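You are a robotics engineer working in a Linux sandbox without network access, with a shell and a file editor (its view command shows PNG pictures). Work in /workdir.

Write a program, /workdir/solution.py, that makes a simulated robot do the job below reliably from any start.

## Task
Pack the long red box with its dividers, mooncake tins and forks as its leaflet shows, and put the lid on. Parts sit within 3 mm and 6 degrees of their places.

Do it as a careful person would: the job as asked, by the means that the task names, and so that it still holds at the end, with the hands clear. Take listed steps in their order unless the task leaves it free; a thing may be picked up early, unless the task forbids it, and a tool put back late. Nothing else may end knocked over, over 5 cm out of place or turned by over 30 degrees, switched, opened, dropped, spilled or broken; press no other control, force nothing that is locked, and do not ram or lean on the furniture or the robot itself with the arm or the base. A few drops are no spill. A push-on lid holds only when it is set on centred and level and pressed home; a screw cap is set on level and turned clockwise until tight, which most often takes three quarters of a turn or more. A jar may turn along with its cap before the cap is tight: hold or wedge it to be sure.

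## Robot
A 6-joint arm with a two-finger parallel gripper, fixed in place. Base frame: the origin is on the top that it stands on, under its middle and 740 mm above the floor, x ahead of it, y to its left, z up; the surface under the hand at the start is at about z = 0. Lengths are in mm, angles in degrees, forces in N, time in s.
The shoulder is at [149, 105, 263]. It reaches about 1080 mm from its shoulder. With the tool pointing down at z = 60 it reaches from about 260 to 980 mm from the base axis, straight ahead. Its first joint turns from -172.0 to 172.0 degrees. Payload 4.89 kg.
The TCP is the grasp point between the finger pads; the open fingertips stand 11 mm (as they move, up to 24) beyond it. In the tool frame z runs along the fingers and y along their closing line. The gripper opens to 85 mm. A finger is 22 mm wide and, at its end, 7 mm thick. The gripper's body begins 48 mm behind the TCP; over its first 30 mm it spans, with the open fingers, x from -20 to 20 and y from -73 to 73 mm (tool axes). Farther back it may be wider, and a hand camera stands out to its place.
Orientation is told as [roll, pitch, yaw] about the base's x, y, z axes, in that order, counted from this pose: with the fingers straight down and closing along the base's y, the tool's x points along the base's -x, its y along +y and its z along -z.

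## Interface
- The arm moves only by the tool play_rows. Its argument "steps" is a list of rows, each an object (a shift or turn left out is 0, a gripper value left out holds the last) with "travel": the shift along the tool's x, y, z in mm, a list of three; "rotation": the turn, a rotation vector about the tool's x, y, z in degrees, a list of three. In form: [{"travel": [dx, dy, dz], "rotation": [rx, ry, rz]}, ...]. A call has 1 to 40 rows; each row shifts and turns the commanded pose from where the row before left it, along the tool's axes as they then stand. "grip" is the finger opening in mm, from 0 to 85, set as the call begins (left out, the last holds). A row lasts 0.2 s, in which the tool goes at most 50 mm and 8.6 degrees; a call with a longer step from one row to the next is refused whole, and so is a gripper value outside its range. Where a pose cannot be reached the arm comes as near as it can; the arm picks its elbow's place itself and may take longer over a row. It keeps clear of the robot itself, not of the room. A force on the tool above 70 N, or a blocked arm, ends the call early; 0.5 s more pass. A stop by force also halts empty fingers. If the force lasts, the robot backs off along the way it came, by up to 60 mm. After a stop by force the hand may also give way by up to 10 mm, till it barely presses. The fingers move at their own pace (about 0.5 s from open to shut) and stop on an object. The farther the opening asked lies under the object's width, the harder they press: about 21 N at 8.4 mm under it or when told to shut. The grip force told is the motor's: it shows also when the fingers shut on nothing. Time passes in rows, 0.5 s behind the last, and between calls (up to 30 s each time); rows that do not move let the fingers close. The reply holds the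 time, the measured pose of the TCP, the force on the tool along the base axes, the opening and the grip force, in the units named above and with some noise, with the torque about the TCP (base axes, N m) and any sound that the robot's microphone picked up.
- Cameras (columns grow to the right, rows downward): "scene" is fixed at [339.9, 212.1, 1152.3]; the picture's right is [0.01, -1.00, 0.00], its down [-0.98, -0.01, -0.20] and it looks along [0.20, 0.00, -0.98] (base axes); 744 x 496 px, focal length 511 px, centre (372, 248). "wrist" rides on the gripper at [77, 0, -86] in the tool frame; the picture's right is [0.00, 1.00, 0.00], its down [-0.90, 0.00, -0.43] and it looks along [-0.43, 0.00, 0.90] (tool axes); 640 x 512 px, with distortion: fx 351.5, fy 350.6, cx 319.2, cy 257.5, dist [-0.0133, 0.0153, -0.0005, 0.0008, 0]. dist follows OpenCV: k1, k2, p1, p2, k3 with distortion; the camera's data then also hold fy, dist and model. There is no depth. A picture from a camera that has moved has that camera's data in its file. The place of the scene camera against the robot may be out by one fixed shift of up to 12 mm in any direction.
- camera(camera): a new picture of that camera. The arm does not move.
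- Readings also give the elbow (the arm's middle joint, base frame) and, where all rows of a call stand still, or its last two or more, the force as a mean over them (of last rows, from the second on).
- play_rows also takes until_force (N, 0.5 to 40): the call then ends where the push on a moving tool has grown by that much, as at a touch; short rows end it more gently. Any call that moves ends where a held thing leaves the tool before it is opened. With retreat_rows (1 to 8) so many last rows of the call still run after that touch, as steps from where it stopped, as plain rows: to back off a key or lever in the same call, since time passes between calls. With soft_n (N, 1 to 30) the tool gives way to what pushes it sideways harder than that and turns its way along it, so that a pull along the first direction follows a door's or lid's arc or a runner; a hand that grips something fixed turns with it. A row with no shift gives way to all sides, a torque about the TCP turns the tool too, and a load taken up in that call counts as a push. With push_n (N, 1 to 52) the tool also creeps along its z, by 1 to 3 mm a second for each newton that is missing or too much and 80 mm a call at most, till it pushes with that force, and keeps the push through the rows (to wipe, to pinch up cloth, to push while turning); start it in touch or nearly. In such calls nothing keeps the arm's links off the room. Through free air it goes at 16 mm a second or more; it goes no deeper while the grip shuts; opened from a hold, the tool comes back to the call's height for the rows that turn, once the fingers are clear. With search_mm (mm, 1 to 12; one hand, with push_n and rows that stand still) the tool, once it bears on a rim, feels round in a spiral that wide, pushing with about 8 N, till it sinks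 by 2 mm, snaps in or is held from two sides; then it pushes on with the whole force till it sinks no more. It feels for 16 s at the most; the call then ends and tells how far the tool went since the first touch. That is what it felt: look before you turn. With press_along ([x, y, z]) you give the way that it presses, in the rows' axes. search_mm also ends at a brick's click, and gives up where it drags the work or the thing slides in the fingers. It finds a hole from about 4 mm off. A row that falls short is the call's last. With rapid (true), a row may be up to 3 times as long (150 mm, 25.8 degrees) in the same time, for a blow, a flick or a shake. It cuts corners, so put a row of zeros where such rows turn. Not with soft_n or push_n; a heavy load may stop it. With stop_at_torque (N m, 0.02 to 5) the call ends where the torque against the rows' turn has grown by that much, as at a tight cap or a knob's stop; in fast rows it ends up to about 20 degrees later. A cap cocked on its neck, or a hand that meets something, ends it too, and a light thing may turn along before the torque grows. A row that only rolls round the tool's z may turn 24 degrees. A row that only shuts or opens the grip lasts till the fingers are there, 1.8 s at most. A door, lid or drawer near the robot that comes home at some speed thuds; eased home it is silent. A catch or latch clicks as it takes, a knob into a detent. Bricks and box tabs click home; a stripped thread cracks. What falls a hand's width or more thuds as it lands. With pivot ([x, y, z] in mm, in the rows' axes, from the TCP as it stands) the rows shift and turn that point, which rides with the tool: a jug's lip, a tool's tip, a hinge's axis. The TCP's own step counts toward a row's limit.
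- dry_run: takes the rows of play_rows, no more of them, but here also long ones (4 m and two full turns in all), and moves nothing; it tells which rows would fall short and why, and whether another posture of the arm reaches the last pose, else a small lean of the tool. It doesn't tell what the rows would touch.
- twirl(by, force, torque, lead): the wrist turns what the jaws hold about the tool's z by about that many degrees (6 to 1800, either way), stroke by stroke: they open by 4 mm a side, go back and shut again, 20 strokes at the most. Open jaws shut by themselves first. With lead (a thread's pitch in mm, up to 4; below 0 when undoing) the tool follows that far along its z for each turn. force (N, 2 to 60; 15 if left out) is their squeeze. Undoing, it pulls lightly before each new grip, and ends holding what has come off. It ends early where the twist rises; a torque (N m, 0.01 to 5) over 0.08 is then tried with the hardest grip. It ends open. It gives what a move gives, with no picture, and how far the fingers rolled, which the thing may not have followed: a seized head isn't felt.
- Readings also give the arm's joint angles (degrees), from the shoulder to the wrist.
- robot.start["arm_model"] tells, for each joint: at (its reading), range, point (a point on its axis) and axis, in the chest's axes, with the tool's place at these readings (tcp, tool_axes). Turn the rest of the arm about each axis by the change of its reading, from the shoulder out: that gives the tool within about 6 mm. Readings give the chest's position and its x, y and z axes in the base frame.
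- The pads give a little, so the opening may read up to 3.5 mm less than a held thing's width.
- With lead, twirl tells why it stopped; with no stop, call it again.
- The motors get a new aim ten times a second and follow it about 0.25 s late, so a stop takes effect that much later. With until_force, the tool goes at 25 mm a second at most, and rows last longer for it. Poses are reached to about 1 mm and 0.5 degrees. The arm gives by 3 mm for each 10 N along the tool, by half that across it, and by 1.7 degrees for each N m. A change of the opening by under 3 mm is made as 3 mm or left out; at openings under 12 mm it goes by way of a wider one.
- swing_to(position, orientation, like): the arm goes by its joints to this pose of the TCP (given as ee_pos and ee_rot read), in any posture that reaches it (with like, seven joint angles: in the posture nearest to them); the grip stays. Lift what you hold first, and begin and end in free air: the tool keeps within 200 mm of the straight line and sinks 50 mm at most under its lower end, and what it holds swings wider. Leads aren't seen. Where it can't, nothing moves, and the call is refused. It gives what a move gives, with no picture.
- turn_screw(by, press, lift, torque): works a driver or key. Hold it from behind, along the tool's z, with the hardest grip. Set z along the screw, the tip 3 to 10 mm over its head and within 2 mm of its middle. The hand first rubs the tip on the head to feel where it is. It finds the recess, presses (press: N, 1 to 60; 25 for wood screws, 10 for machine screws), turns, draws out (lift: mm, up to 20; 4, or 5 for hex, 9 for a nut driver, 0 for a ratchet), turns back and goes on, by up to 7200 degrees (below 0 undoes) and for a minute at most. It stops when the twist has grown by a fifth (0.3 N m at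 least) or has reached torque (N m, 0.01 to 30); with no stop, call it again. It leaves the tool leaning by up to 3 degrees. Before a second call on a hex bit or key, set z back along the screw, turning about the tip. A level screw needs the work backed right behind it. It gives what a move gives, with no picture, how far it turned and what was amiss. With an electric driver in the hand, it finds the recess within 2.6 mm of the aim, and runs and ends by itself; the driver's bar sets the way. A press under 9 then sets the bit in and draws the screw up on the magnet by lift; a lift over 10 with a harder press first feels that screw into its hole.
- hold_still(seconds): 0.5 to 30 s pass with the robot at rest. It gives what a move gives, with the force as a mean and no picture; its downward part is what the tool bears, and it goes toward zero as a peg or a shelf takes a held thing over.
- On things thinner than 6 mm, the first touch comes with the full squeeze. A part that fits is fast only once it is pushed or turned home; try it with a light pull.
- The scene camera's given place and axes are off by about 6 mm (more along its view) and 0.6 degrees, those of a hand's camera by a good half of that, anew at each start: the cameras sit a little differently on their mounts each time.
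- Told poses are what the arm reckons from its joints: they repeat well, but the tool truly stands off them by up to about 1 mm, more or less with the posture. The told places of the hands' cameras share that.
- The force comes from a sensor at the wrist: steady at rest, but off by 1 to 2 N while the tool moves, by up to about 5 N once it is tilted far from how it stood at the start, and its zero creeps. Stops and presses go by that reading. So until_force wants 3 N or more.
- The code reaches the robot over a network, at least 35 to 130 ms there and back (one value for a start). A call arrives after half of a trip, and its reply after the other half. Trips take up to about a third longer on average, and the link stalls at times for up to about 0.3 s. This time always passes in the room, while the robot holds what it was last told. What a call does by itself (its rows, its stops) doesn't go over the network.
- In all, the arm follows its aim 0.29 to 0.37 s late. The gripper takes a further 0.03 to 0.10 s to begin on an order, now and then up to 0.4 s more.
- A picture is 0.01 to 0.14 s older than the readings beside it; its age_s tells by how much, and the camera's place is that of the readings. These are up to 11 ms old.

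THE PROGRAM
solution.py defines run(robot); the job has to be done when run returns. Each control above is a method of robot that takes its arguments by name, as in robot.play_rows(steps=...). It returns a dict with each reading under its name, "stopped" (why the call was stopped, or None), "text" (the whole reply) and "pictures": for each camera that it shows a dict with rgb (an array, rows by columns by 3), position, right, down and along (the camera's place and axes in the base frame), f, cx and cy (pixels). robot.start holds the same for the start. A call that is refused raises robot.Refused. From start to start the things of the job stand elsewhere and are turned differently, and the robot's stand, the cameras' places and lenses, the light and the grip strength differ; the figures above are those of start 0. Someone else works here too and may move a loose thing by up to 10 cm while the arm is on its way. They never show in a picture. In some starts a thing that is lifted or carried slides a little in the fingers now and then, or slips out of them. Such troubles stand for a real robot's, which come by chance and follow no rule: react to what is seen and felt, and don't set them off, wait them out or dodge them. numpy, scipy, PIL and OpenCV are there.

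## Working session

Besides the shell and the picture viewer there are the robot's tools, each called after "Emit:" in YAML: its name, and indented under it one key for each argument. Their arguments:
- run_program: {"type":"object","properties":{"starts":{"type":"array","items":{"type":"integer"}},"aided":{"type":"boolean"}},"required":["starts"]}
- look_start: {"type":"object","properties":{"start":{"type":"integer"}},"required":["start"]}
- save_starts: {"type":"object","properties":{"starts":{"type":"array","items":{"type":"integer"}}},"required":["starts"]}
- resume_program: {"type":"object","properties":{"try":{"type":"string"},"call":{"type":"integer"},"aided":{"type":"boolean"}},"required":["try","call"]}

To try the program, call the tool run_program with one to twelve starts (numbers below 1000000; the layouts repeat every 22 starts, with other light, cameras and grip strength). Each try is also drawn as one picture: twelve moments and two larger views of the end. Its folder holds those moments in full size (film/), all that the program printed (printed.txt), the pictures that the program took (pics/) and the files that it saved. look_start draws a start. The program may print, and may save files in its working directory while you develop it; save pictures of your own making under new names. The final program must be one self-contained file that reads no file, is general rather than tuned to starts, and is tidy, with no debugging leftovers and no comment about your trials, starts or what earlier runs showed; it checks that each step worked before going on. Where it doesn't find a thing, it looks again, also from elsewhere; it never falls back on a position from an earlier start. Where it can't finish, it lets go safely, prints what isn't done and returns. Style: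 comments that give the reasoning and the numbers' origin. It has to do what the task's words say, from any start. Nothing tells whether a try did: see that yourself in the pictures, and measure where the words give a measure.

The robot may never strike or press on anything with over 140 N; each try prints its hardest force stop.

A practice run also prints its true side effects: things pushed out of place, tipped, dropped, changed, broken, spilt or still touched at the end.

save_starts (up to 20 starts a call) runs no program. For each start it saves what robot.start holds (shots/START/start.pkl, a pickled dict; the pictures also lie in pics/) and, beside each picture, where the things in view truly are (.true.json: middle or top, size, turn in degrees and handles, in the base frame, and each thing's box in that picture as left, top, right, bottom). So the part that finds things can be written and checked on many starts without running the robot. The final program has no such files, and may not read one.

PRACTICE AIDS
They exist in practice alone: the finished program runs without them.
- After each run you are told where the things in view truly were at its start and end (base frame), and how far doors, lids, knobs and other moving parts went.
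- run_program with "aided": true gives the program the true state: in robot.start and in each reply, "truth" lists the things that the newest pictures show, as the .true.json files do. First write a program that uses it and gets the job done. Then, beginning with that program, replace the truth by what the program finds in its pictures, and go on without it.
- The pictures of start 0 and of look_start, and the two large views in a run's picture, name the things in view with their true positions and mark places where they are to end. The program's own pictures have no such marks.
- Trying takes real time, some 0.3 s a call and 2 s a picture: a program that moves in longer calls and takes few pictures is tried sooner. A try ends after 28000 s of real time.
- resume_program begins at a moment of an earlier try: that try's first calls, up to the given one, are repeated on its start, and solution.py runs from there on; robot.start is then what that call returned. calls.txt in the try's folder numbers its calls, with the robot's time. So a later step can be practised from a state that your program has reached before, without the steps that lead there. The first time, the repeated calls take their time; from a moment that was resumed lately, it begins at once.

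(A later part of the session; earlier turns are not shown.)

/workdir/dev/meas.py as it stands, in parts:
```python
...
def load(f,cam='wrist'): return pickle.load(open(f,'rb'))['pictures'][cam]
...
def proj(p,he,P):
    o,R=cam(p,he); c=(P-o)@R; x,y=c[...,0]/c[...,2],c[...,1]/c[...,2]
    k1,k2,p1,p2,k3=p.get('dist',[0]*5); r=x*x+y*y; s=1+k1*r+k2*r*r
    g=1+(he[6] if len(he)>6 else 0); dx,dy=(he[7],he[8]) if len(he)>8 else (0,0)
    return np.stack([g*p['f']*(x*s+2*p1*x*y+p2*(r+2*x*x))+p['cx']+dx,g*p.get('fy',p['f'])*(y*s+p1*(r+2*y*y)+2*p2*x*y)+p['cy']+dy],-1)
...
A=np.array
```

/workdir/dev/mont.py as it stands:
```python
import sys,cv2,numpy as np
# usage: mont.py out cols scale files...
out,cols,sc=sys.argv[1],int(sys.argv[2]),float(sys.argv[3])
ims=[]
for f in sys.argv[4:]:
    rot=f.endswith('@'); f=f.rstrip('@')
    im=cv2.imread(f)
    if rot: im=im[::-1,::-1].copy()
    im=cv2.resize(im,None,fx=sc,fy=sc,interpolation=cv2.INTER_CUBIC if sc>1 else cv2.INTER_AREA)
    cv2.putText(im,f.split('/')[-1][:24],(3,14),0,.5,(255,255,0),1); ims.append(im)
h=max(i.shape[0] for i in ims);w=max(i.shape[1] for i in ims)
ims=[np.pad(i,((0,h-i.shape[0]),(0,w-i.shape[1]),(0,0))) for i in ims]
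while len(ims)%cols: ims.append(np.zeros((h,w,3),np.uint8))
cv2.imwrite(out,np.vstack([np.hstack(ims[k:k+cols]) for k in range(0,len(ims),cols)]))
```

```bash
cd /workdir/runs/006_start1; cat > /workdir/dev/short.py <<'EOF'
import sys,re
for l in sys.stdin:
    if l.startswith("[{'name'"): continue
    l=re.sub(r"\{'mean force': ([^}]*)\}",r"M\1",l.rstrip()); l=re.sub(r" +"," ",l).replace(', ',' ')
    print(l[:260])
EOF
python3 /workdir/dev/short.py < printed.txt > s.txt; sed -n '1,3p;6,7p;10,11p;14,15p;18,40p' s.txt; grep -A2 -E "INSERT" s.txt | tail -8; grep -B6 -A2 -m1 TIN s.txt; grep -B6 -A3 -E "CARTON|LID" s.txt
```

```text
 3.4 [350. 450. 60.] err [ 0. -0.3 0.6] [0. 0.1 0. ] F [1.0 -0.1 0.9] T [0.02 0.13 -0.01] o 85.2 0.1 M[0.64 0.62 0.54]
table85 5.5 [350. 450. 0.] err [ 0. -0.2 44.6] [-0.1 0. 0. ] F [1.1 0.6 1.5] T [-0.07 0.18 0.0] o 85.2 0.6 {'stopped': "stopped in row 8: the force on the tool changed by as much as was asked; the commanded pose now lies on the row's line as far along as the t
rest 6.9 [350. 449.8 44.6] err [ 0. -0.1 0. ] [-0.1 0. 0. ] F [1.4 0.5 0.8] T [-0.11 0.16 0.01] o 85.2 0.2 M[1.32 0.46 1.17]
table52 12.8 [350. 450. 0.] err [ 0.5 -0.1 32.5] [-0.1 0. 0. ] F [0.7 0.4 1.0] T [-0.1 0.07 0.02] o 52.4 0.1 {'stopped': "stopped in row 11: the force on the tool changed by as much as was asked; the commanded pose now lies on the row's line as far along as th
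rest 14.2 [350.5 449.9 32.5] err [0. 0. 0.] [-0.1 0. 0. ] F [0.1 0.0 0.1] T [-0.07 0.0 0.01] o 52.4 0.5 M[0.45 0.08 0.45]
table24 20.6 [350. 450. 0.] err [-0.6 0.3 24.1] [0. 0. 0.] F [0.0 0.3 2.4] T [-0.06 -0.05 0.0] o 24.0 0.0 {'stopped': "stopped in row 14: the force on the tool changed by as much as was asked; the commanded pose now lies on the row's line as far along as the t
rest 22.0 [349.4 450.3 24.1] err [0. 0. 0.] [0. 0. 0.] F [-0.3 0.2 1.7] T [-0.04 -0.08 0.0] o 24.0 0.1 M[-0.12 0.33 1.94]
table8 28.5 [350. 450. 0.] err [ 0.3 0. 24.4] [0. 0. 0.] F [1.0 0.3 1.3] T [-0.05 0.12 0.02] o 8.4 0.1 {'stopped': "stopped in row 14: the force on the tool changed by as much as was asked; the commanded pose now lies on the row's line as far along as the tool
rest 29.9 [350.3 450. 24.4] err [0. 0. 0.] [0. 0. 0.] F [0.6 0.3 0.3] T [-0.06 0.06 0.01] o 8.4 0.1 M[0.83 0.29 0.85]
 37.1 [453.43 -65.59 150. ] err [-0.23 -0.41 -0.4 ] [ 0.1 -0.2 0. ] F [1.3 0.5 -0.2] T [-0.09 0.18 0.0] o 20.4 0.0 M[0.71 -0.32 0.23]
 38.7 [453.43 -65.59 75. ] err [-0.23 -0.11 0.3 ] [ 0.1 -0.2 0. ] F [-0.2 0.3 1.3] T [-0.04 -0.06 0.01] o 20.4 0.1 M[0.7 -0.06 0.7]
 41.4 [453.43 -65.59 39. ] err [-0.23 -0.31 0.2 ] [ 0.1 -0.1 0. ] F [0.8 -0.7 0.7] T [0.09 0.11 0.03] o 20.4 0.1 M[0.66 -0.57 0.77]
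grip 43.2 [453.2 -65.9 39.2] err [ 0.2 -0.1 0.4] [ 0.1 -0.2 0. ] F [1.4 -1.8 3.5] T [0.44 0.44 0.03] o 2.8 32.8 M[0.36 -0.11 1.1]
 45.0 [453.2 -65.9 110. ] err [-0.3 0.2 0.4] [ 0.1 -0.1 0. ] F [0.4 0.8 0.1] T [-0.12 0.04 -0.02] o 2.8 33.4 M[0.2 0.83 0.54]
 48.5 [483.71 329.29 110. ] err [-0.31 0.31 -0.8 ] [ 0.1 -0.1 -0.1] F [0.9 0.2 0.5] T [-0.05 0.09 0.0] o 2.8 33.6 M[0.7 0.85 0.62]
 49.8 [483.71 329.29 75. ] err [-0.01 0.31 -0.1 ] [ 0.1 -0.1 -0.1] F [1.1 0.8 0.6] T [-0.11 0.15 0.0] o 2.8 33.4 M[1.14 0.83 0.37]
INSERT 52.4 [483.71 329.29 30. ] err [ 0.69 -0.09 33.9 ] [ 0. 0.2 -0.2] F [-0.2 -0.4 0.2] T [0.04 -0.04 -0.01] o 2.8 32.9 {'stopped': "stopped in row 9: the force on the tool changed by as much as was asked; the commanded pose now lies on the row's line as far
 53.8 [484.4 329.2 63.9] err [-0.1 0.1 -0.5] [ 0. 0.2 -0.2] F [0.1 -0.5 0.4] T [0.06 0.0 0.0] o 2.8 33.3 M[0.04 -0.23 0.12]
grip 55.7 [484.4 329.2 63.9] err [-1.2 0.3 -0.3] [ 0. 0.2 -0.2] F [0.8 0.2 0.1] T [-0.05 0.09 -0.01] o 16.0 0.1 M[0.6 0.02 0.03]
 57.3 [484.4 329.2 110. ] err [-0.7 0.3 -0.1] [ 0. 0.2 -0.2] F [0.3 0.4 0.1] T [-0.08 0.04 -0.02] o 16.0 0.0 M[0.21 0.16 0.2]
 60.6 [374.43 -39.59 110. ] err [-0.63 0.59 0. ] [ 0.1 -0.1 -0.1] F [0.1 0.1 0.5] T [0.0 0.0 0.0] o 20.0 0.1 M[0.04 -0.53 0.51]
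 64.7 [374.43 -39.59 39. ] err [-0.83 0.29 0.1 ] [ 0.1 -0.1 -0.1] F [0.3 0.1 1.5] T [-0.02 0.03 0.0] o 20.0 0.1 M[0.43 -0.02 1.22]
grip 66.5 [373.6 -39.3 39.1] err [0. 0. 0.] [ 0.1 -0.1 -0.1] F [0.1 0.4 4.1] T [0.14 0.23 -0.01] o 2.8 33.0 M[0.29 -0.03 1.45]
 68.1 [373.6 -39.3 110. ] err [-0.8 0.1 0. ] [ 0.1 -0.1 -0.1] F [0.8 0.2 -0.1] T [-0.03 0.1 -0.03] o 2.8 32.9 M[0.2 0.46 0.43]
 71.9 [438.81 398.24 110. ] err [ 0.19 0.26 -0.7 ] [-0.2 -0.1 -0.2] F [0.9 0.3 0.9] T [-0.06 0.1 0.02] o 2.8 33.4 M[0.86 0.36 0.72]
 73.3 [438.81 398.24 75. ] err [ 0.39 0.06 -0.1 ] [-0.2 -0.1 -0.2] F [-0.1 0.5 0.4] T [-0.08 -0.04 0.02] o 2.8 33.4 M[0.43 0.38 0.11]
INSERT 75.3 [438.81 398.24 30. ] err [ 0.09 -0.04 37. ] [-0.2 0. -0.2] F [0.4 -0.2 0.6] T [-0.06 0.11 0.03] o 2.8 33.0 {'stopped': "stopped in row 6: the force on the tool changed by as much as was asked; the commanded pose now lies on the row's line as far al
 76.7 [438.9 398.2 67. ] err [0.1 0.2 0.3] [-0.2 -0.1 -0.2] F [0.6 -0.1 1.1] T [0.0 0.06 0.02] o 2.8 32.6 M[0.55 -0.02 0.92]
grip 78.7 [438.9 398.2 67. ] err [0.1 0.2 0.3] [-0.2 -0.1 -0.2] F [0.3 -0.1 1.2] T [0.0 0.02 0.03] o 16.0 0.0 M[0.56 0.0 1.03]
 80.3 [438.9 398.2 110. ] err [0.1 0. 0.5] [-0.2 -0.1 -0.2] F [0.2 0.3 0.0] T [-0.05 0.0 -0.04] o 16.0 0.1 M[0.22 0.2 0.41]
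 84.5 [ 484.43 -142.59 110. ] err [-0.33 -0.31 0.4 ] [-0.2 -0.1 -0.1] F [0.5 1.0 0.7] T [-0.15 0.09 0.01] o 20.0 0.0 M[0.46 0.15 0.71]
 88.5 [ 484.43 -142.59 39. ] err [-0.43 -0.11 0.8 ] [-0.2 -0.1 -0.1] F [0.1 0.6 0.5] T [-0.09 -0.01 0.01] o 20.0 0.0 M[0.03 0.73 0.69]
--
INSERT 102.0 [483.71 353.33 30. ] err [ 1.39 0.27 11. ] [-0.2 0. 0. ] F [0.2 -0.3 2.3] T [0.07 -0.02 0.04] o 2.8 33.0 {'stopped': "stopped in row 20: the force on the tool changed by as much as was asked; the commanded pose now lies on the row's line as far al
 103.5 [485.1 353.6 41. ] err [0. 0. 0.] [-0.2 0. 0. ] F [0.3 -0.2 1.6] T [0.04 -0.01 0.03] o 2.8 32.6 M[0.32 -0.3 1.87]
grip 105.5 [485.1 353.6 41. ] err [0. 0. 0.] [-0.3 0. 0. ] F [0.2 -0.3 1.3] T [0.01 0.03 0.03] o 16.0 0.1 M[0.18 -0.46 1.54]
--
INSERT 126.3 [528.61 308.43 30. ] err [ 1.19 0.07 37.1 ] [ 0.2 -0.3 -0.1] F [0.3 -0.1 1.9] T [0.01 0.03 0.02] o 2.8 33.1 {'stopped': "stopped in row 7: the force on the tool changed by as much as was asked; the commanded pose now lies on the row's line as far 
 127.7 [529.8 308.5 67.1] err [0. 0.2 0.2] [-0.1 0. -0.1] F [0.1 0.2 2.8] T [0.03 -0.03 0.02] o 2.8 32.3 M[0.09 0.1 2.28]
grip 129.6 [529.8 308.5 67.1] err [-0.2 -0.8 0.2] [-0.1 0. -0.1] F [0.2 0.4 1.9] T [-0.06 0.0 0.0] o 16.0 0.0 M[0.36 0.2 1.74]
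 137.2 [789. 286. 130.] err [-0.4 -0.9 0.1] [-0.2 0.1 0. ] F [0.2 0.8 0.7] T [-0.14 0.03 0.0] o 66.4 0.1 M[0.23 0.2 0.56]
 141.6 [789. 286. 52.] err [ 0. -0.7 0.3] [-0.2 0.1 0. ] F [-0.4 0.4 1.4] T [-0.07 -0.07 0.02] o 66.4 0.1 M[-0.31 0.32 1.14]
grip 143.4 [789. 285.3 52.3] err [-0.1 -0.1 0.2] [-0.1 0.1 0. ] F [0.0 0.5 0.9] T [-0.1 0.01 0.01] o 50.8 37.8 M[-0.43 0.14 1.41]
 145.0 [789. 285.3 130. ] err [-0.1 -0.3 0.2] [-0.2 0.1 0. ] F [0.4 -0.4 -0.9] T [0.02 0.06 -0.02] o 50.8 37.2 M[0.14 -0.39 -0.35]
 150.8 [381.25 385.79 130. ] err [0.35 1.11 0.3 ] [ 0. 0. -0.3] F [0.2 -0.2 -0.4] T [0.02 0.01 -0.03] o 50.8 38.0 M[0.35 -0.06 -0.34]
 152.2 [381.25 385.79 100. ] err [0.45 0.91 0. ] [ 0. 0. -0.3] F [0.4 0.6 0.1] T [-0.09 0.04 0.01] o 50.8 37.6 M[0.72 0.61 -0.16]
TIN 156.3 [381.25 385.79 45. ] err [ 0.45 1.11 13.3 ] [-0.1 0. -0.3] F [0.7 0.3 1.3] T [-0.02 0.03 0.0] o 50.8 37.8 {'stopped': "stopped in row 17: the force on the tool changed by as much as was asked; the commanded pose now lies on the row's line as far alon
 157.7 [381.7 386.9 58.3] err [0. 0. 0.1] [-0.1 0. -0.3] F [1.4 0.4 0.6] T [-0.04 0.12 0.01] o 50.8 37.5 M[0.76 0.25 0.84]
grip 159.6 [381.7 386.9 58.3] err [0. 0. 0.] [-0.1 0. -0.3] F [0.5 0.0 0.8] T [0.0 0.06 0.01] o 57.6 0.0 M[0.53 0.05 0.58]
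 272.4 [403. 126. 130.] err [-1.4 -0.1 0.2] [ 0.1 0.1 -0.4] F [-0.7 0.3 0.7] T [-0.03 -0.08 -0.01] o 44.8 0.1 M[-0.42 -0.3 0.46]
 276.8 [403. 126. 52.] err [-1.8 -0.1 0. ] [ 0. 0. -0.3] F [0.3 -0.1 0.1] T [0.02 0.04 0.0] o 44.8 0.0 M[-0.03 -0.14 0.06]
grip 278.7 [401.2 125.9 52. ] err [0. 0. 0.3] [ 0.1 0.1 -0.3] F [0.4 -0.7 1.1] T [0.1 0.08 -0.01] o 19.2 37.5 M[0.1 -0.29 0.97] 'heard': 'crack'
 280.2 [401.2 125.9 130. ] err [0.6 0. 0.1] [ 0. 0. -0.3] F [0.5 0.3 -1.3] T [-0.03 0.08 -0.03] o 19.2 38.3 M[-0.22 0.09 -0.61]
 284.2 [574.08 238.92 130. ] err [ 1.32 -0.72 -0.8 ] [ 0. 0.2 -0.5] F [0.0 -0.1 0.5] T [0.03 0.01 -0.02] o 19.2 38.1 M[-0.12 0.08 -0.1]
 285.6 [574.08 238.92 100. ] err [ 1.22 -0.62 -0.3 ] [ 0. 0.2 -0.5] F [-0.4 0.0 0.5] T [0.0 -0.07 -0.01] o 19.2 38.4 M[0.22 -0.02 0.08]
CARTON 289.7 [574.08 238.92 45. ] err [ 1.22 -0.42 13.6 ] [ 0. 0.1 -0.5] F [0.6 -0.3 1.0] T [0.11 0.04 -0.01] o 19.2 37.6 {'stopped': "stopped in row 17: the force on the tool changed by as much as was asked; the commanded pose now lies on the row's line as fa
 291.1 [575.3 238.5 58.6] err [0. 0. 0.] [ 0. 0.1 -0.5] F [1.1 0.0 0.6] T [0.08 0.1 -0.02] o 19.2 38.3 M[0.73 0.13 0.78]
grip 292.9 [575.3 238.5 58.6] err [-0.1 0. -0.1] [ 0. 0.1 -0.2] F [0.6 -0.4 0.4] T [0.08 0.09 -0.01] o 32.0 0.1 M[0.57 -0.19 0.46]
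 294.9 [575.3 238.5 200. ] err [0.1 0. 0.1] [ 0. 0.1 -0.2] F [-0.2 0.5 -0.7] T [-0.05 -0.03 -0.05] o 32.0 0.1 M[-0.53 0.15 -0.17]
--
 300.7 [669. 43. 200.] err [-1. -0.6 -0.5] [-0.1 0.2 -0.3] F [-0.3 0.5 1.2] T [-0.09 -0.03 -0.03] o 50.0 0.1 M[0.31 0.26 0.8]
 307.4 [669. 43. 70.] err [-0.9 -0.6 0. ] [-0.1 0.2 -0.3] F [0.1 -0.2 0.8] T [0.05 0.0 -0.02] o 50.0 0.1 M[0.28 0.09 0.64]
grip 309.4 [668.1 42.4 70. ] err [0. 0.1 0.1] [ 0. 0.1 -0.2] F [0.4 -0.2 0.7] T [0.1 0.05 -0.01] o 28.0 37.6 M[0.07 0.16 1.16]
 311.2 [668.1 42.4 150. ] err [-0.1 0. 0.3] [-0.1 0.2 -0.2] F [-0.2 -0.2 -2.3] T [0.05 -0.02 -0.03] o 28.0 37.4 M[-0.55 0.15 -1.09]
 315.1 [483. 330. 150.] err [ 1.5 0.4 -0.3] [-0.2 0.1 -0.4] F [0.0 -0.1 -0.9] T [0.01 0.0 -0.04] o 28.0 38.1 M[-0.36 -0.08 -0.9]
 316.6 [483. 330. 125.] err [1.3 0.3 0.1] [-0.2 0.1 -0.4] F [0.1 -0.1 -0.9] T [0.04 0.01 -0.01] o 28.0 37.8 M[0.25 0.01 -1.05]
LID 320.5 [483. 330. 60.] err [ 1. 0.1 28.9] [-0.6 0.1 -0.1] F [-0.2 -0.9 -1.4] T [-0.12 0.14 -0.01] o 28.0 38.3 {'stopped': "stopped in row 15: the force on the tool changed by as much as was asked; the commanded pose now lies on the row's line as far along a
 321.9 [484. 330.1 88.9] err [0.2 0.6 0.7] [-0.1 0.2 -0.2] F [-1.2 -2.1 -0.4] T [-0.1 -0.08 -0.01] o 28.0 38.1 M[-0.67 -1.72 -0.63]
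grip 323.9 [484. 330.1 88.9] err [0.2 0.7 0.7] [-0.1 0.2 -0.2] F [0.3 -0.7 1.0] T [0.1 0.04 -0.01] o 50.4 0.0 M[0.11 -0.62 0.63]
 325.6 [484. 330.1 200. ] err [0.1 0.3 0.8] [-0.1 0.2 -0.2] F [-0.1 -0.4 -0.2] T [0.06 -0.01 -0.07] o 50.4 0.0 M[-0.52 -0.27 0.22]
```

```bash
cd /workdir/runs/006_start1; grep -m1 -o "stopped in row 8[^}]*}" printed.txt;  python3 /workdir/dev/mont.py /tmp/a.png 4 .75 ld{0,2,3,5}.png sd1{a,b,c,d}.png t1{b,c,d}.png c2.png full.png l2.png l3.png l5.png; python3 -c "
import cv2,numpy as np
a=[cv2.imread(f) for f in ('s0.png','s1.png')]; cv2.imwrite('/tmp/b.png',np.hstack(a))"
```

```text
stopped in row 8: the force on the tool changed by as much as was asked; the commanded pose now lies on the row's line, as far along as the tool got", 'stopped in row 8': "the force on the tool changed by as much as was asked; the commanded pose now lies on the row's line, as far along as the tool got"}
```

View /tmp/a.png

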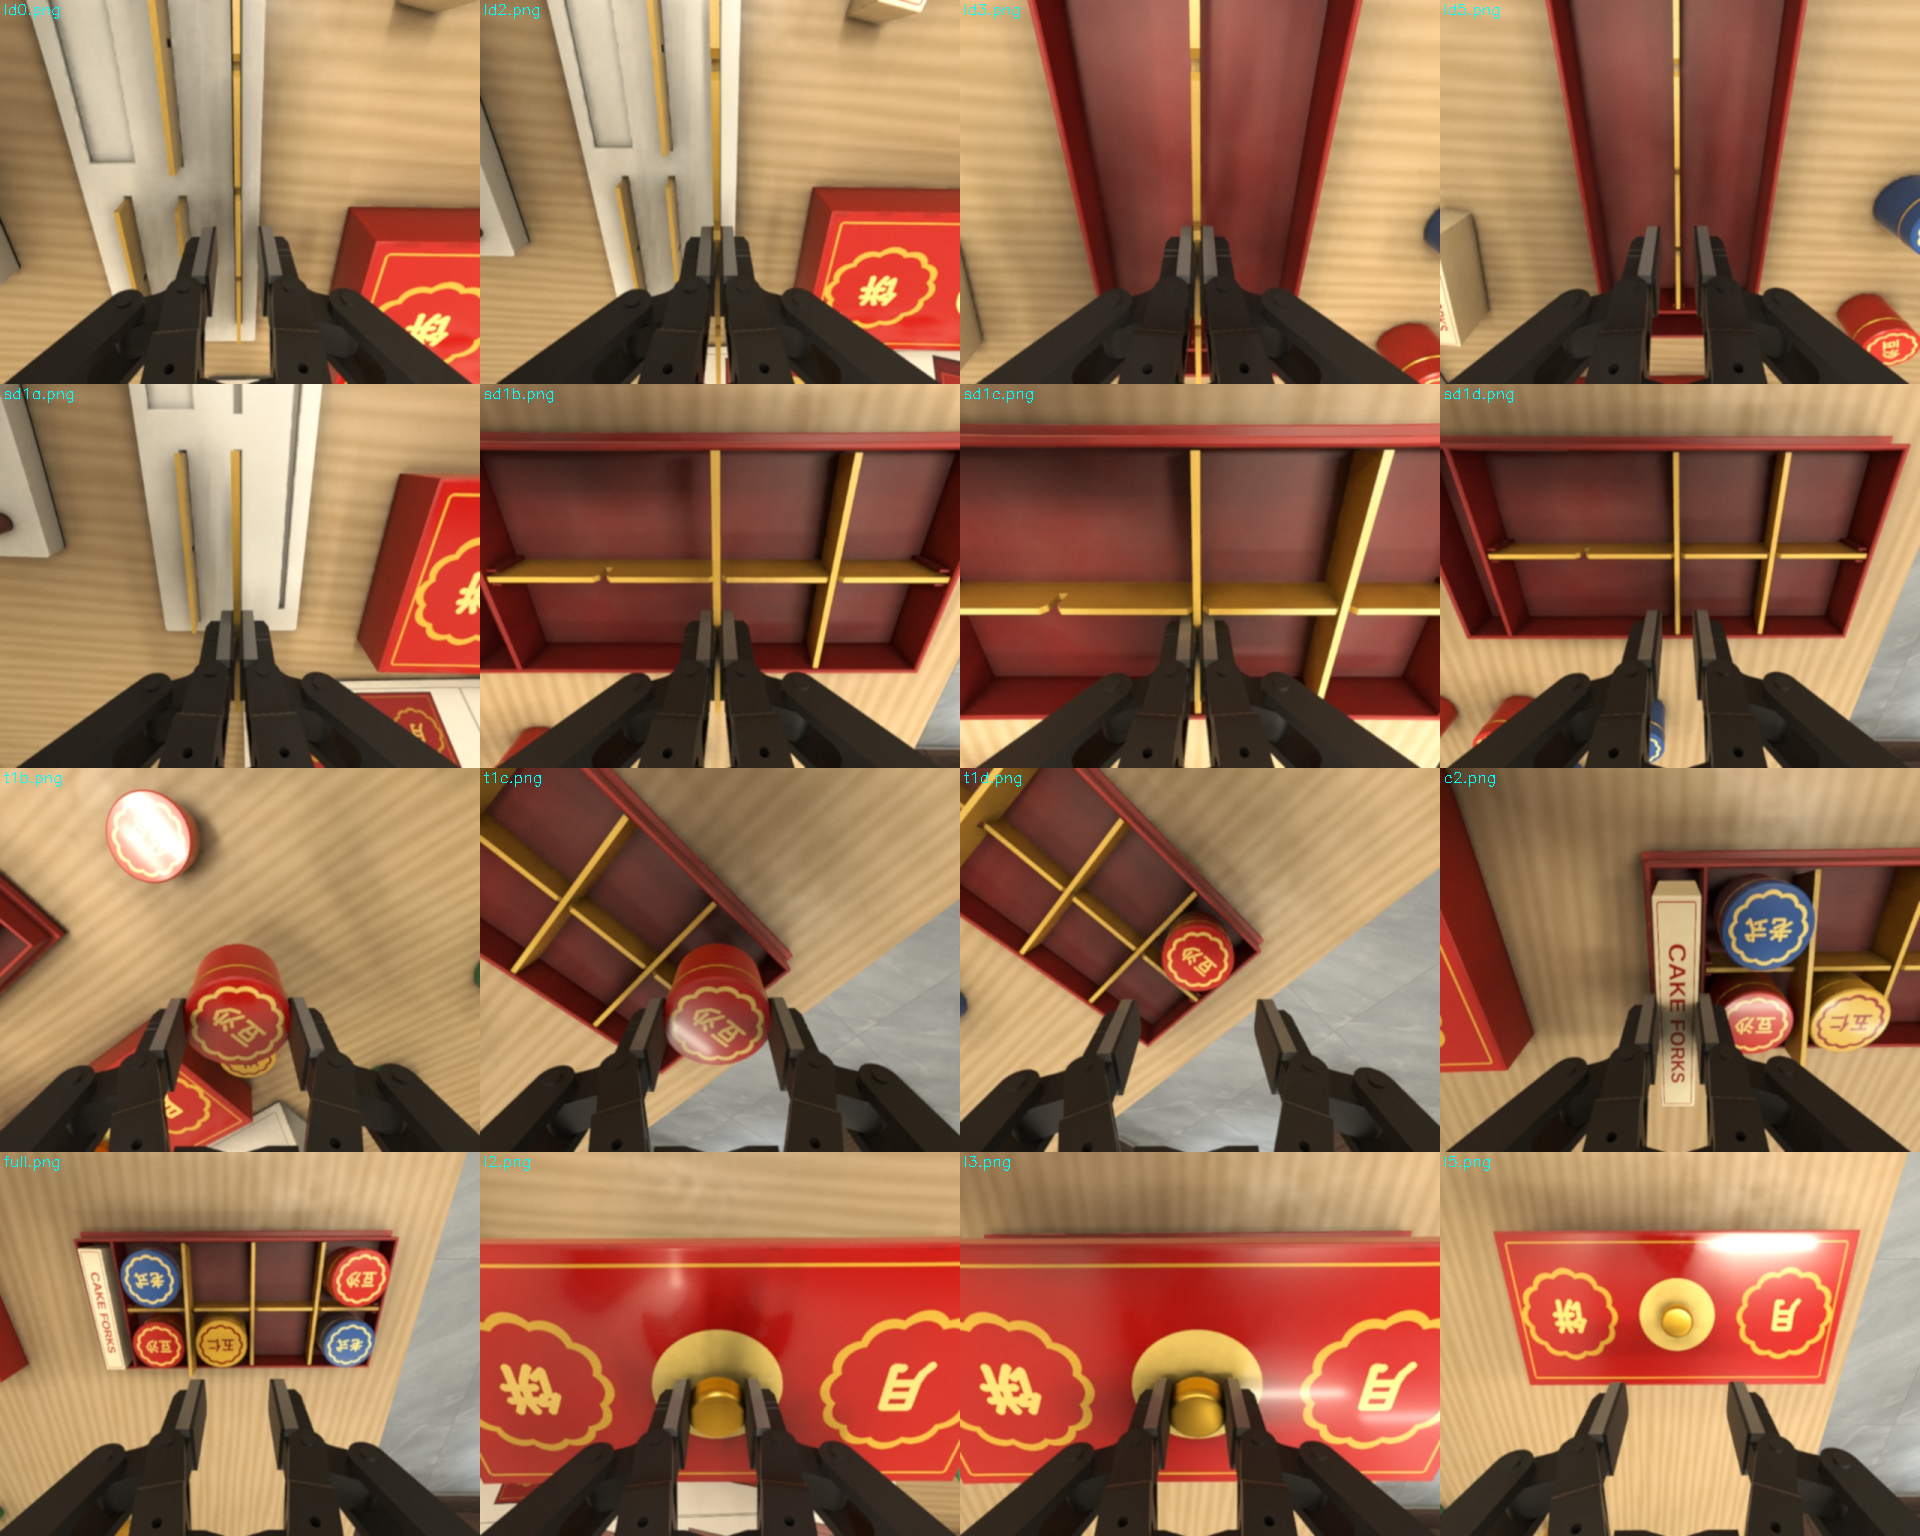

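```bash
cd /workdir/runs/006_start1; python3 -c "
import cv2,numpy as np,sys,pickle
sys.path.insert(0,'/workdir/dev')
from meas import *
ims=[]
for f,ax in (('../../shots/5/start.pkl',1),('../../shots/22/start.pkl',0),('../../shots/9/start.pkl',0),('../../shots/16/start.pkl',1)):
    d=pickle.load(open(f,'rb')); p=d['pictures']['scene']; c=A(d['ee_pos'])
    u,v=np.meshgrid(np.linspace(-160,160,480),np.linspace(290,-40,495))
    P=np.stack([u,0*u,v],-1)+c; q=proj(p,np.zeros(6),P).astype(np.float32)
    im=cv2.remap(p['rgb'],q[...,0],q[...,1],cv2.INTER_CUBIC)[:,:,::-1]; im=(255*(im/255.)**.6).astype(np.uint8)
    for k in range(-150,160,50): cv2.line(im,(int(240+k*1.5),0),(int(240+k*1.5),495),(0,200,0),1)
    for k in range(0,300,50): cv2.line(im,(0,int(435-k*1.5)),(480,int(435-k*1.5)),(0,200,0),1)
    ims.append(im); print(p['position']-c)
cv2.imwrite('/tmp/b.png',np.hstack(ims))"
```

```text
[-247.2 -732.3  253.6]
[  42.  1088.7  855.2]
[-176.2  602.5  781.7]
[-598.1  848.4  524.9]
```

View /tmp/b.png

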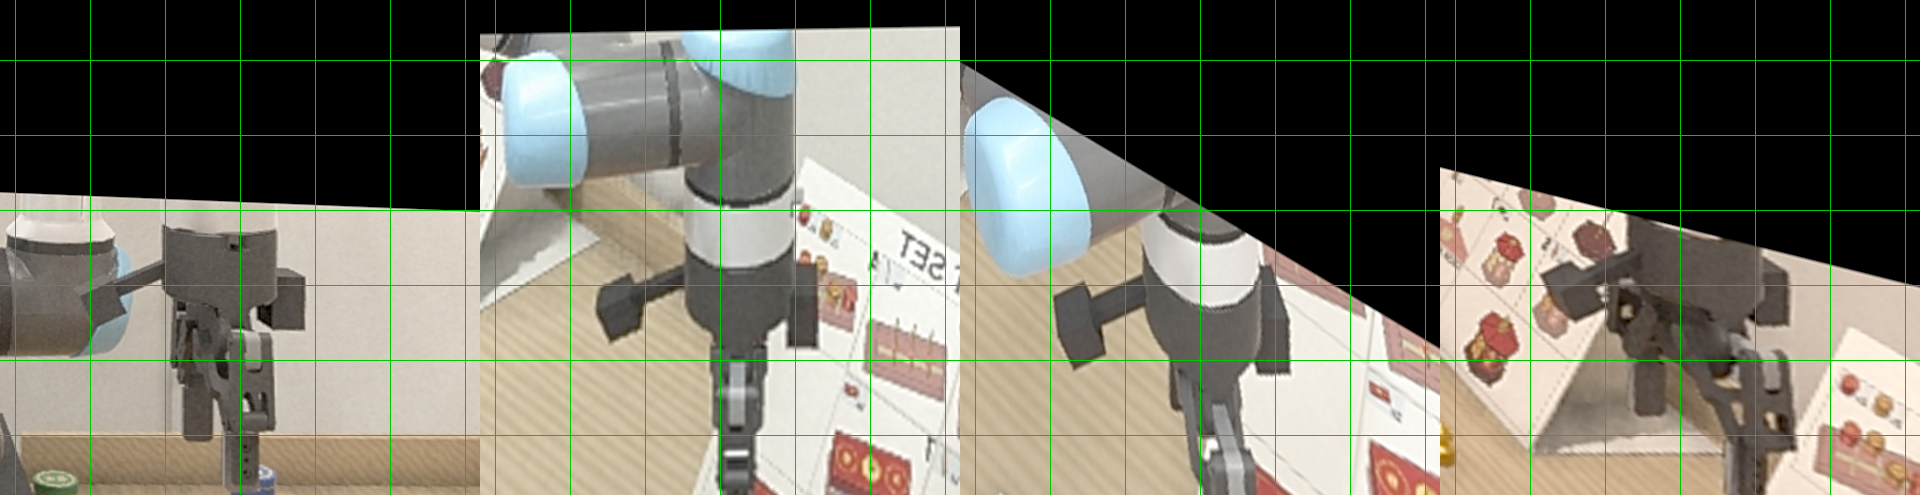

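```bash
cd /workdir/dev; cat > p1_core.py <<'EOF'
"""Pack the mooncake gift box as its leaflet shows, and put the lid on.

The leaflet's steps: long divider, three short dividers, gold and red tins,
blue and green tins, fork carton, lid.  Every part goes through one cycle:
look at it from close by, grip it, measure how it sits in the fingers, measure
the box, lower the part under a force guard, let go, and measure where it
stands.  A part that is not in its place goes through the cycle again.

Lengths are in mm, angles in degrees, forces in N.  Poses are 4 x 4 matrices in
the robot's base frame, where the table top is z = 0.  A thing's own frame lies
in the middle of its underside, with x along its length or its lettering.
"""
import itertools

import cv2
import numpy as np
from scipy.ndimage import gaussian_filter1d
from scipy.optimize import least_squares
from scipy.spatial import Delaunay
from scipy.spatial.transform import Rotation


class Trouble(Exception):
    """A step did not work; the caller looks again and retries."""


# --------------------------------------------------------------------------
# Poses
# --------------------------------------------------------------------------

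inv = np.linalg.inv
norm = np.linalg.norm


def pose(x=0.0, y=0.0, z=0.0, yaw=0.0, pitch=0.0, roll=0.0):
    result = np.eye(4)
    result[:3, :3] = Rotation.from_euler('xyz', [roll, pitch, yaw], degrees=True).as_matrix()
    result[:3, 3] = x, y, z
    return result


# The tool with its fingers straight down, closing along y.
DOWN = pose(pitch=180)


def apply(frame, points):
    return np.asarray(points, float) @ frame[:3, :3].T + frame[:3, 3]


def shifted(frame, x=0.0, y=0.0, z=0.0):
    """The frame moved along the base axes."""
    result = frame.copy()
    result[..., :3, 3] += x, y, z
    return result


def wrap(angle):
    return (angle + 180) % 360 - 180


def yaw_of(frame):
    return np.degrees(np.arctan2(frame[1, 0], frame[0, 0]))


def tilt_of(frame):
    return np.degrees(np.arccos(np.clip(frame[2, 2], -1, 1)))


def gap(a, b):
    """Distance and angle between two poses."""
    turn = Rotation.from_matrix(a[:3, :3].T @ b[:3, :3]).magnitude()
    return norm(a[:3, 3] - b[:3, 3]), np.degrees(turn)


def line(a, b, step):
    """Poses from a (left out) to b, at most step mm and step / 6 degrees apart."""
    distance, angle = gap(a, b)
    count = max(1, int(np.ceil(max(distance, 6 * angle) / step)))
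    share = np.arange(1, count + 1)[:, None] / count
    turn = Rotation.from_matrix(a[:3, :3].T @ b[:3, :3]).as_rotvec()
    poses = np.tile(np.eye(4), (count, 1, 1))
    poses[:, :3, :3] = a[:3, :3] @ Rotation.from_rotvec(share * turn).as_matrix()
    poses[:, :3, 3] = a[:3, 3] + share * (b[:3, 3] - a[:3, 3])
    return poses


# --------------------------------------------------------------------------
# The arm's geometry
# --------------------------------------------------------------------------

class Kinematics:
    """Closed-form kinematics of the arm in the posture that it starts in.

    Shoulder, elbow and first wrist joint turn about parallel axes, so they form
    a planar chain; the hand hangs at a fixed offset to the left of that plane.
    """

    # The arm meets itself once the elbow is bent by 160 degrees (dry_run), and
    # below 12 degrees it is so nearly stretched that small steps swing it widely.
    ELBOW = (12, 156)

    def __init__(self, start):
        model = start['arm_model']
        point = np.array(model['point']) + start['chest position']
        left = np.array(model['axis'][1])

        def in_plane(a, b):
            return norm(np.cross(point[b] - point[a], left))

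        self.origin = point[0]
        self.upper, self.fore, self.link = in_plane(1, 3), in_plane(3, 4), in_plane(5, 6)
        self.offset = (point[6] - point[0]) @ left
        self.hand = norm(np.array(model['tcp']) + start['chest position'] - point[6])
        self.limits = np.delete(np.array(model['range']), 2, axis=0) + [3, -3]
        self.limits[2] = self.ELBOW

    @staticmethod
    def plane(q1):
        """Unit vectors ahead in the arm's plane and to the left of it."""
        cos, sin = np.cos(q1), np.sin(q1)
        return np.stack([cos, sin, 0 * q1], -1), np.stack([-sin, cos, 0 * q1], -1)

    def joints(self, tools):
        """Joint angles for an array of tool poses; NaN where out of reach."""
        axis_x, axis_z = tools[:, :3, 0], tools[:, :3, 2]
        wrist = tools[:, :3, 3] - self.hand * axis_z - self.origin
        with np.errstate(invalid='ignore'):
            q1 = (np.arctan2(wrist[:, 1], wrist[:, 0])
                  - np.arcsin(self.offset / norm(wrist[:, :2], axis=1)))
            ahead, left = self.plane(q1)
            link = np.cross(axis_z, left)
            link /= norm(link, axis=1)[:, None]
            end = wrist - self.link * link
            reach, rise = (end * ahead).sum(1), end[:, 2]
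            q3 = np.arccos((reach ** 2 + rise ** 2 - self.upper ** 2 - self.fore ** 2)
                           / (2 * self.upper * self.fore))
            q2 = np.arctan2(reach, rise) - np.arctan2(self.fore * np.sin(q3),
                                                      self.upper + self.fore * np.cos(q3))
            q4 = q2 + q3 + np.arctan2(link[:, 2], (link * ahead).sum(1))
            q5 = np.arccos((axis_z * left).sum(1))
            q6 = np.arctan2(-(axis_x * np.cross(axis_z, link)).sum(1), -(axis_x * link).sum(1))
            q = np.degrees(np.stack([q1, q2, q3, q4, q5, q6], 1))
            # 90 mm keeps the wrist housing in front of the base column.
            good = ((q >= self.limits[:, 0]) & (q <= self.limits[:, 1])).all(1) & (reach > 90)
        q[~good] = np.nan
        return q

    def chain(self, q):
        """Elbow, forearm's end, wrist link's direction and the plane's left."""
        q = np.radians(q)
        ahead, left = self.plane(q[:, 0])

        def along(angle):
            return ahead * np.sin(angle)[:, None] + np.outer(np.cos(angle), [0, 0, 1])

        elbow = self.origin + self.upper * along(q[:, 1])
        end = elbow + self.fore * along(q[:, 1] + q[:, 2])
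        return elbow, end, along(np.pi / 2 + q[:, 1] + q[:, 2] - q[:, 3]), left

    def tools(self, q):
        """Tool poses for an array of joint angles."""
        _, end, link, left = self.chain(q)
        q5, q6 = np.radians(q[:, 4:5]), np.radians(q[:, 5:6])
        axis_z = left * np.cos(q5) + np.cross(left, link) * np.sin(q5)
        axis_x = -link * np.cos(q6) - np.cross(axis_z, link) * np.sin(q6)
        tcp = end + self.offset * left + self.link * link + self.hand * axis_z
        poses = np.tile(np.eye(4), (len(q), 1, 1))
        poses[:, :3] = np.stack([axis_x, np.cross(axis_z, axis_x), axis_z, tcp], 2)
        return poses

    def radius(self, point):
        return norm(np.asarray(point)[:2] - self.origin[:2])


def fingertip(opening):
    """How far the fingertips stand beyond the TCP.

    Each finger swings on a 57.5 mm link, which gives the 11 mm told for the
    open hand and the 24 mm at which shut fingers touch the table.
    """
    return np.sqrt(57.5 ** 2 - (opening / 2 - 5.5) ** 2) - 33


def hand_spheres(opening):
    """The hand as spheres (x, y, z, radius) in the tool frame.

    The fingers are traced closely, as they work next to other things.  The
    rest is measured in scene pictures and has about 5 mm to spare.
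    """
    half, tip = opening / 2, fingertip(opening)
    knee = np.array([56 + opening * 0.07, -64 - opening * 0.28])
    knuckle = np.array([half + 25, tip - 51])
    outline = [(half + 1, tip - 1, 1), (half + 6, tip - 1, 1), (half + 7, tip - 9, 4),
               (half + 9, tip - 20, 6), (half + 15, tip - 36, 8), (*knuckle, 9),
               (*(knuckle + knee) / 2, 9), (*knee, 10)]
    fingers = [(x * (11 - min(radius, 4)), side * y, z, radius)
               for y, z, radius in outline for side in (-1, 1) for x in (-1, 0, 1)]
    body = [(0, 0, z, 44) for z in (-100, -135, -170, -205)]
    return np.array(fingers + body + [(0, 0, -242, 58), (83, 0, -97, 27), (55, 0, -108, 16),
                                      (-44, 0, -100, 32)], float)


class Solid:
    """An obstacle: a block, or a cylinder about its z, that stands on its frame."""

    def __init__(self, frame, size, is_round=False):
        self.into = inv(frame)
        self.half = np.array(size, float) / 2
        self.is_round = is_round

    def distance(self, points):
        local = np.abs(apply(self.into, points) - [0, 0, self.half[2]])
        if self.is_round:
            out = np.stack([norm(local[..., :2], axis=-1), local[..., 2]], -1) - self.half[1:]
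        else:
            out = local - self.half
        return norm(np.maximum(out, 0), axis=-1) + np.minimum(out.max(-1), 0)


# The table, and the robot's own plate, base column and mast as the scene camera shows them.
FIXED_SOLIDS = [Solid(pose(z=-100), (4000, 4000, 100)),
                Solid(pose(28, -38, 60), (275, 355, 45)),
                Solid(pose(60, 0, 100), (160, 160, 240), True),
                Solid(pose(-90, -160, 100), (90, 90, 1200), True)]


def clearance(kin, tools, opening, solids, load=None):
    """Least distance from the arm, hand and load to the solids, for each tool pose.

    It is minus infinity for a pose out of reach.  load holds points of a carried
    thing in the tool frame.
    """
    q = kin.joints(tools)
    reachable = ~np.isnan(q[:, 0])
    result = np.full(len(tools), -np.inf)
    if not reachable.any():
        return result
    tools = tools[reachable]
    spheres = hand_spheres(opening)
    if load is not None:
        spheres = np.vstack([spheres, np.column_stack([load, np.zeros(len(load))])])
    hand = spheres[:, :3] @ tools[:, :3, :3].transpose(0, 2, 1) + tools[:, None, :3, 3]
    elbow, end, _, left = kin.chain(q[reachable])
    # The forearm and the two wrist housings are about 45 mm in radius; 58 leaves a margin.
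    links = np.stack([end + (elbow - end) * share for share in (0, 0.2, 0.4, 0.6, 0.8)]
                     + [end + left * side for side in (-20, 65, kin.offset)], 1)
    least = np.min([(solid.distance(hand) - spheres[:, 3]).min(1)
                    for solid in FIXED_SOLIDS + solids], 0)
    for solid in FIXED_SOLIDS[:1] + solids:
        least = np.minimum(least, solid.distance(links).min(1) - 58)
    # The upper arm (radius 62) runs beside the plane, on the same side as the hand.
    upper = (elbow - kin.origin)[:, None]
    away = hand - (kin.origin + kin.offset * left)[:, None]
    share = np.clip((away * upper).sum(2, keepdims=True) / kin.upper ** 2, 0, 1)
    own = (norm(away - share * upper, axis=2) - spheres[:, 3]).min(1) - 62
    result[reachable] = np.minimum(least, own)
    return result


# --------------------------------------------------------------------------
# Moving
# --------------------------------------------------------------------------

class Arm:
    """Moves the tool.  Rows always start from the measured pose, so errors don't add up."""

    FAST = 45           # mm a row; the limits are 50 mm and 8.6 degrees
    TOUCH = 6.0         # N; the moving sensor's noise reaches 4 N
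    MARGIN = 12         # mm kept from everything while travelling

    def __init__(self, robot):
        self.robot = robot
        self.kin = Kinematics(robot.start)
        self.read(robot.start)

    def read(self, reply):
        self.reply = reply
        self.tool = pose(*reply['ee_pos'], *reply['ee_rot'][::-1]) @ DOWN
        self.opening = reply['opening']
        self.force = np.array(reply.get('mean force', reply['wrist_force']))

    def play(self, poses, rest=2, **options):
        """Runs through the poses and rests; tells whether the call was stopped early.

        Two still rows let the lagging arm settle, which pictures need.
        """
        rows, last = [], self.tool
        for target in poses:
            step = inv(last) @ target
            rows.append({'travel': step[:3, 3].tolist(),
                         'rotation': Rotation.from_matrix(step[:3, :3]).as_rotvec(degrees=True).tolist()})
            last = target
        rows += [{'travel': [0, 0, 0]}] * rest
        for first in range(0, len(rows), 40):
            self.read(self.robot.play_rows(steps=rows[first:first + 40], **options))
            if self.reply['stopped']:
                return True
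        return False

    def grip(self, opening):
        self.play([], rest=3, grip=float(opening))

    def move(self, goal, step=15):
        """A straight move through free air."""
        if self.play(line(self.tool, goal, step)) or gap(self.tool, goal)[0] > 6:
            raise Trouble(f"a move ended early: {self.reply['stopped'] or 'out of reach'}")

    def settle(self, goal):
        """Moves to the goal and takes out the millimetre that a move may miss by."""
        for _ in range(4):
            distance, angle = gap(self.tool, goal)
            if distance < 0.3 and angle < 0.17:
                break
            self.move(goal, 10)

    def feel(self, goal, step, limit=TOUCH):
        """Moves straight until something pushes back; tells whether it got to the goal.

        The force stop also trips on noise.  That happens anywhere, whereas a real
        obstacle stops the tool twice at the same place.
        """
        stopped_at = None
        while self.play(line(self.tool, goal, step), until_force=limit):
            if 'as much as was asked' not in self.reply['stopped']:
                raise Trouble(f"a guarded move ended: {self.reply['stopped']}")
            if gap(self.tool, goal)[0] < 2.5:
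                break
            if stopped_at is not None and gap(self.tool, stopped_at)[0] < 1.5:
                return False
            stopped_at = self.tool
        return True

    def raised(self, tool, height):
        """The pose lifted to that height, and drawn in or out as far as reach requires."""
        out = tool[:2, 3] - self.kin.origin[:2]
        lift = max(0, height - tool[2, 3])
        for share in (0, 0.3, -0.3, 0.7, -0.7, 1.2):
            lifted = shifted(tool, *(-share * lift * out / norm(out)), lift)
            if not np.isnan(self.kin.joints(lifted[None])).any():
                return lifted
        return None

    def crossing(self, a, b):
        """Poses from a to b by the joints, which keeps clear of the wrist's end stops."""
        ends = self.kin.joints(np.array([a, b]))
        for count in itertools.count(1):
            share = np.linspace(0, 1, count + 1)[:, None]
            poses = self.kin.tools(ends[0] + share * (ends[1] - ends[0]))
            sag = a[2, 3] + share[:, 0] * (b[2, 3] - a[2, 3]) - poses[:, 2, 3]
            poses[:, 2, 3] += np.maximum(sag, 0)
            steps = np.array([gap(p, n) for p, n in zip(poses, poses[1:])])
            if (steps.max(0) < [self.FAST, 8]).all():
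                return poses[1:]

    def route(self, goal, solids, load=None):
        """The lowest clear way up, across and down to the goal, or None.

        Low is best: a thing that slips out then has the least way to fall.
        """
        start = self.tool
        opening = max(self.opening, 0)
        ends = clearance(self.kin, np.array([start, goal]), opening, solids, load)
        # Where an end lies closer to something than the margin, the way only must not get worse.
        need = np.clip(ends - 1, 0, self.MARGIN)
        for height in np.arange(min(start[2, 3], goal[2, 3]), 520, 20):
            a, b = self.raised(start, height), self.raised(goal, height)
            if a is None or b is None:
                continue
            legs = [line(start, a, 25), self.crossing(a, b), line(b, goal, 25)]
            between = np.concatenate([line(p, n, 15) for p, n in zip([a, *legs[1]], legs[1])])
            checks = zip((legs[0], between, legs[2]), (need[0], need.min(), need[1]))
            if all(clearance(self.kin, leg, opening, solids, load).min() >= least
                   for leg, least in checks):
                # Each leg's last pose is repeated, as the lagging arm would cut the corner.
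                return [p for leg, (p0, p1) in zip(legs, ((start, a), (a, b), (b, goal)))
                        if max(gap(p0, p1)) > 0.05 for p in (*leg, leg[-1])]
        return None

    def travel(self, goal, solids, load=None):
        way = self.route(goal, solids, load)
        if way is None:
            raise Trouble('there is no clear way for the arm')
        if self.play(way, rest=1) or gap(self.tool, goal)[0] > 10:
            raise Trouble(f"a move ended early: {self.reply['stopped'] or 'out of reach'}")


EOF
cat > t1.py <<'EOF'
exec(open('p1_core.py').read())
import pickle,json
np.set_printoptions(precision=2,suppress=True,linewidth=200)
for i in range(22):
    d=pickle.load(open(f'../shots/{i}/start.pkl','rb')); k=Kinematics(d)
    T=pose(*d['ee_pos'],*d['ee_rot'][::-1])@DOWN
    q=k.joints(T[None])
    if i<2: print(vars(k),q,d['joint angles'],gap(k.tools(q)[0],T))
    T=json.load(open(f'../shots/{i}/pics/000_scene.true.json'))['things']
    out=[]
    for t in T:
        if 'tin' not in t['name']: continue
        r=k.radius(t['centre'])
        if 290<r<990: continue
        c=[(l,y) for l in range(0,61,5) for y in range(0,360,5)]
        P=np.array([pose(*t['centre'][:2],24,y,l)@DOWN@pose(z=-21) for l,y in c])
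        cl=clearance(k,P,64,[]); ok=[c[j] for j in np.where(cl>2)[0]]
        out.append((round(r),ok[0][0] if ok else None,len(ok)))
    print(i,out)
P=np.array([pose(500,100,80,30,25,-15)@DOWN]); print(gap(k.tools(k.joints(P))[0],P[0]))
EOF
python3 t1.py
```

```text
{'origin': array([ 60.,   0., 263.]), 'upper': np.float64(424.98857337021946), 'fore': np.float64(391.97259962162093), 'link': np.float64(141.41846699325026), 'offset': np.float64(133.96674), 'hand': np.float64(142.10007037295938), 'limits': array([[-167.,  167.],
       [ -92.,  109.],
       [  12.,  156.],
       [ -63.,  270.],
       [-167.,  167.],
       [-172.,  172.]])} [[-40.26   4.01 124.99 128.92  90.06 -40.36]] [-40.3, 1.7, 0.0, 110.4, 112.1, 90.0, -40.3] (np.float64(2.0495186137532011e-13), np.float64(1.2502292411391844e-14))
0 []
{'origin': array([ 59.8,   0. , 263. ]), 'upper': np.float64(425.06675423631395), 'fore': np.float64(392.02221179246885), 'link': np.float64(141.35277332806172), 'offset': np.float64(133.91981), 'hand': np.float64(142.10003518648406), 'limits': array([[-167.,  167.],
       [ -92.,  109.],
       [  12.,  156.],
       [ -63.,  270.],
       [-167.,  167.],
       [-172.,  172.]])} [[  0.28  15.62 120.31 135.93  90.     0.28]] [0.3, 11.5, 0.0, 107.3, 118.8, 90.0, 0.3] (np.float64(1.1718571004216928e-13), np.float64(4.985802386191028e-15))
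1 [(1016, None, 0)]
2 []
3 [(1027, None, 0)]
4 []
5 [(194, 45, 69), (167, 55, 30), (273, 25, 235)]
6 [(264, 25, 230), (236, 35, 143)]
7 [(999, 20, 56)]
8 [(994, 20, 81), (1034, None, 0)]
9 []
10 [(1055, None, 0)]
11 [(1035, None, 0)]
12 []
13 [(1025, None, 0), (1024, None, 0)]
14 []
15 [(995, 20, 77), (1000, 20, 51)]
16 [(1029, None, 0)]
17 []
18 []
19 []
20 [(1008, 30, 17)]
21 []
(np.float64(2.2243506013095567e-13), np.float64(6.618718606878882e-14))
```

```bash
cd /workdir/dev; python3 - <<'EOF'
s=open('p1_core.py').read()
s=s.replace("""        left = np.array(model['axis'][1])
""","""        left, across = np.array(model['axis'][1]), np.array(model['axis'][5])
        wrist = point[5] + across * ((point[6] - point[5]) @ across)
""")
s=s.replace("""        self.upper, self.fore, self.link = in_plane(1, 3), in_plane(3, 4), in_plane(5, 6)
        self.offset = (point[6] - point[0]) @ left
        self.hand = norm(np.array(model['tcp']) + start['chest position'] - point[6])
""","""        self.upper, self.fore = in_plane(1, 3), in_plane(3, 4)
        self.link = norm(wrist - point[5])
        self.offset = (wrist - point[0]) @ left
        self.hand = norm(np.array(model['tcp']) + start['chest position'] - wrist)
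""")
open('p1_core.py','w').write(s)
EOF
python3 t1.py | tail -32 | cut -c1-220
```

```text
       [ -63.,  270.],
       [-167.,  167.],
       [-172.,  172.]])} [[-40.25   1.72 110.39 112.04  90.06 -40.35]] [-40.3, 1.7, 0.0, 110.4, 112.1, 90.0, -40.3] (np.float64(1.2710574864626038e-13), np.float64(1.3849330571076807e-14))
0 []
{'origin': array([ 59.8,   0. , 263. ]), 'upper': np.float64(425.06675423631395), 'fore': np.float64(392.02221179246885), 'link': np.float64(99.95299645626417), 'offset': np.float64(133.98934), 'hand': np.float64(242.050
       [ -92.,  109.],
       [  12.,  156.],
       [ -63.,  270.],
       [-167.,  167.],
       [-172.,  172.]])} [[  0.27  11.53 107.27 118.8   90.     0.27]] [0.3, 11.5, 0.0, 107.3, 118.8, 90.0, 0.3] (np.float64(4.0194366942304644e-14), np.float64(4.9851495858876044e-15))
1 [(1016, 25, 107)]
2 []
3 [(1027, 30, 86)]
4 []
5 [(194, 25, 217), (167, 30, 138), (273, 10, 357)]
6 [(264, 10, 388), (236, 15, 291)]
7 [(999, 20, 146)]
8 [(994, 20, 156), (1034, 30, 69)]
9 []
10 [(1055, 40, 32)]
11 [(1035, 30, 68)]
12 []
13 [(1025, 30, 89), (1024, 30, 89)]
14 []
15 [(995, 20, 154), (1000, 20, 146)]
16 [(1029, 30, 81)]
17 []
18 []
19 []
20 [(1008, 25, 125)]
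21 []
(np.float64(1.4836567898030567e-13), np.float64(1.7558626122308792e-14))
```

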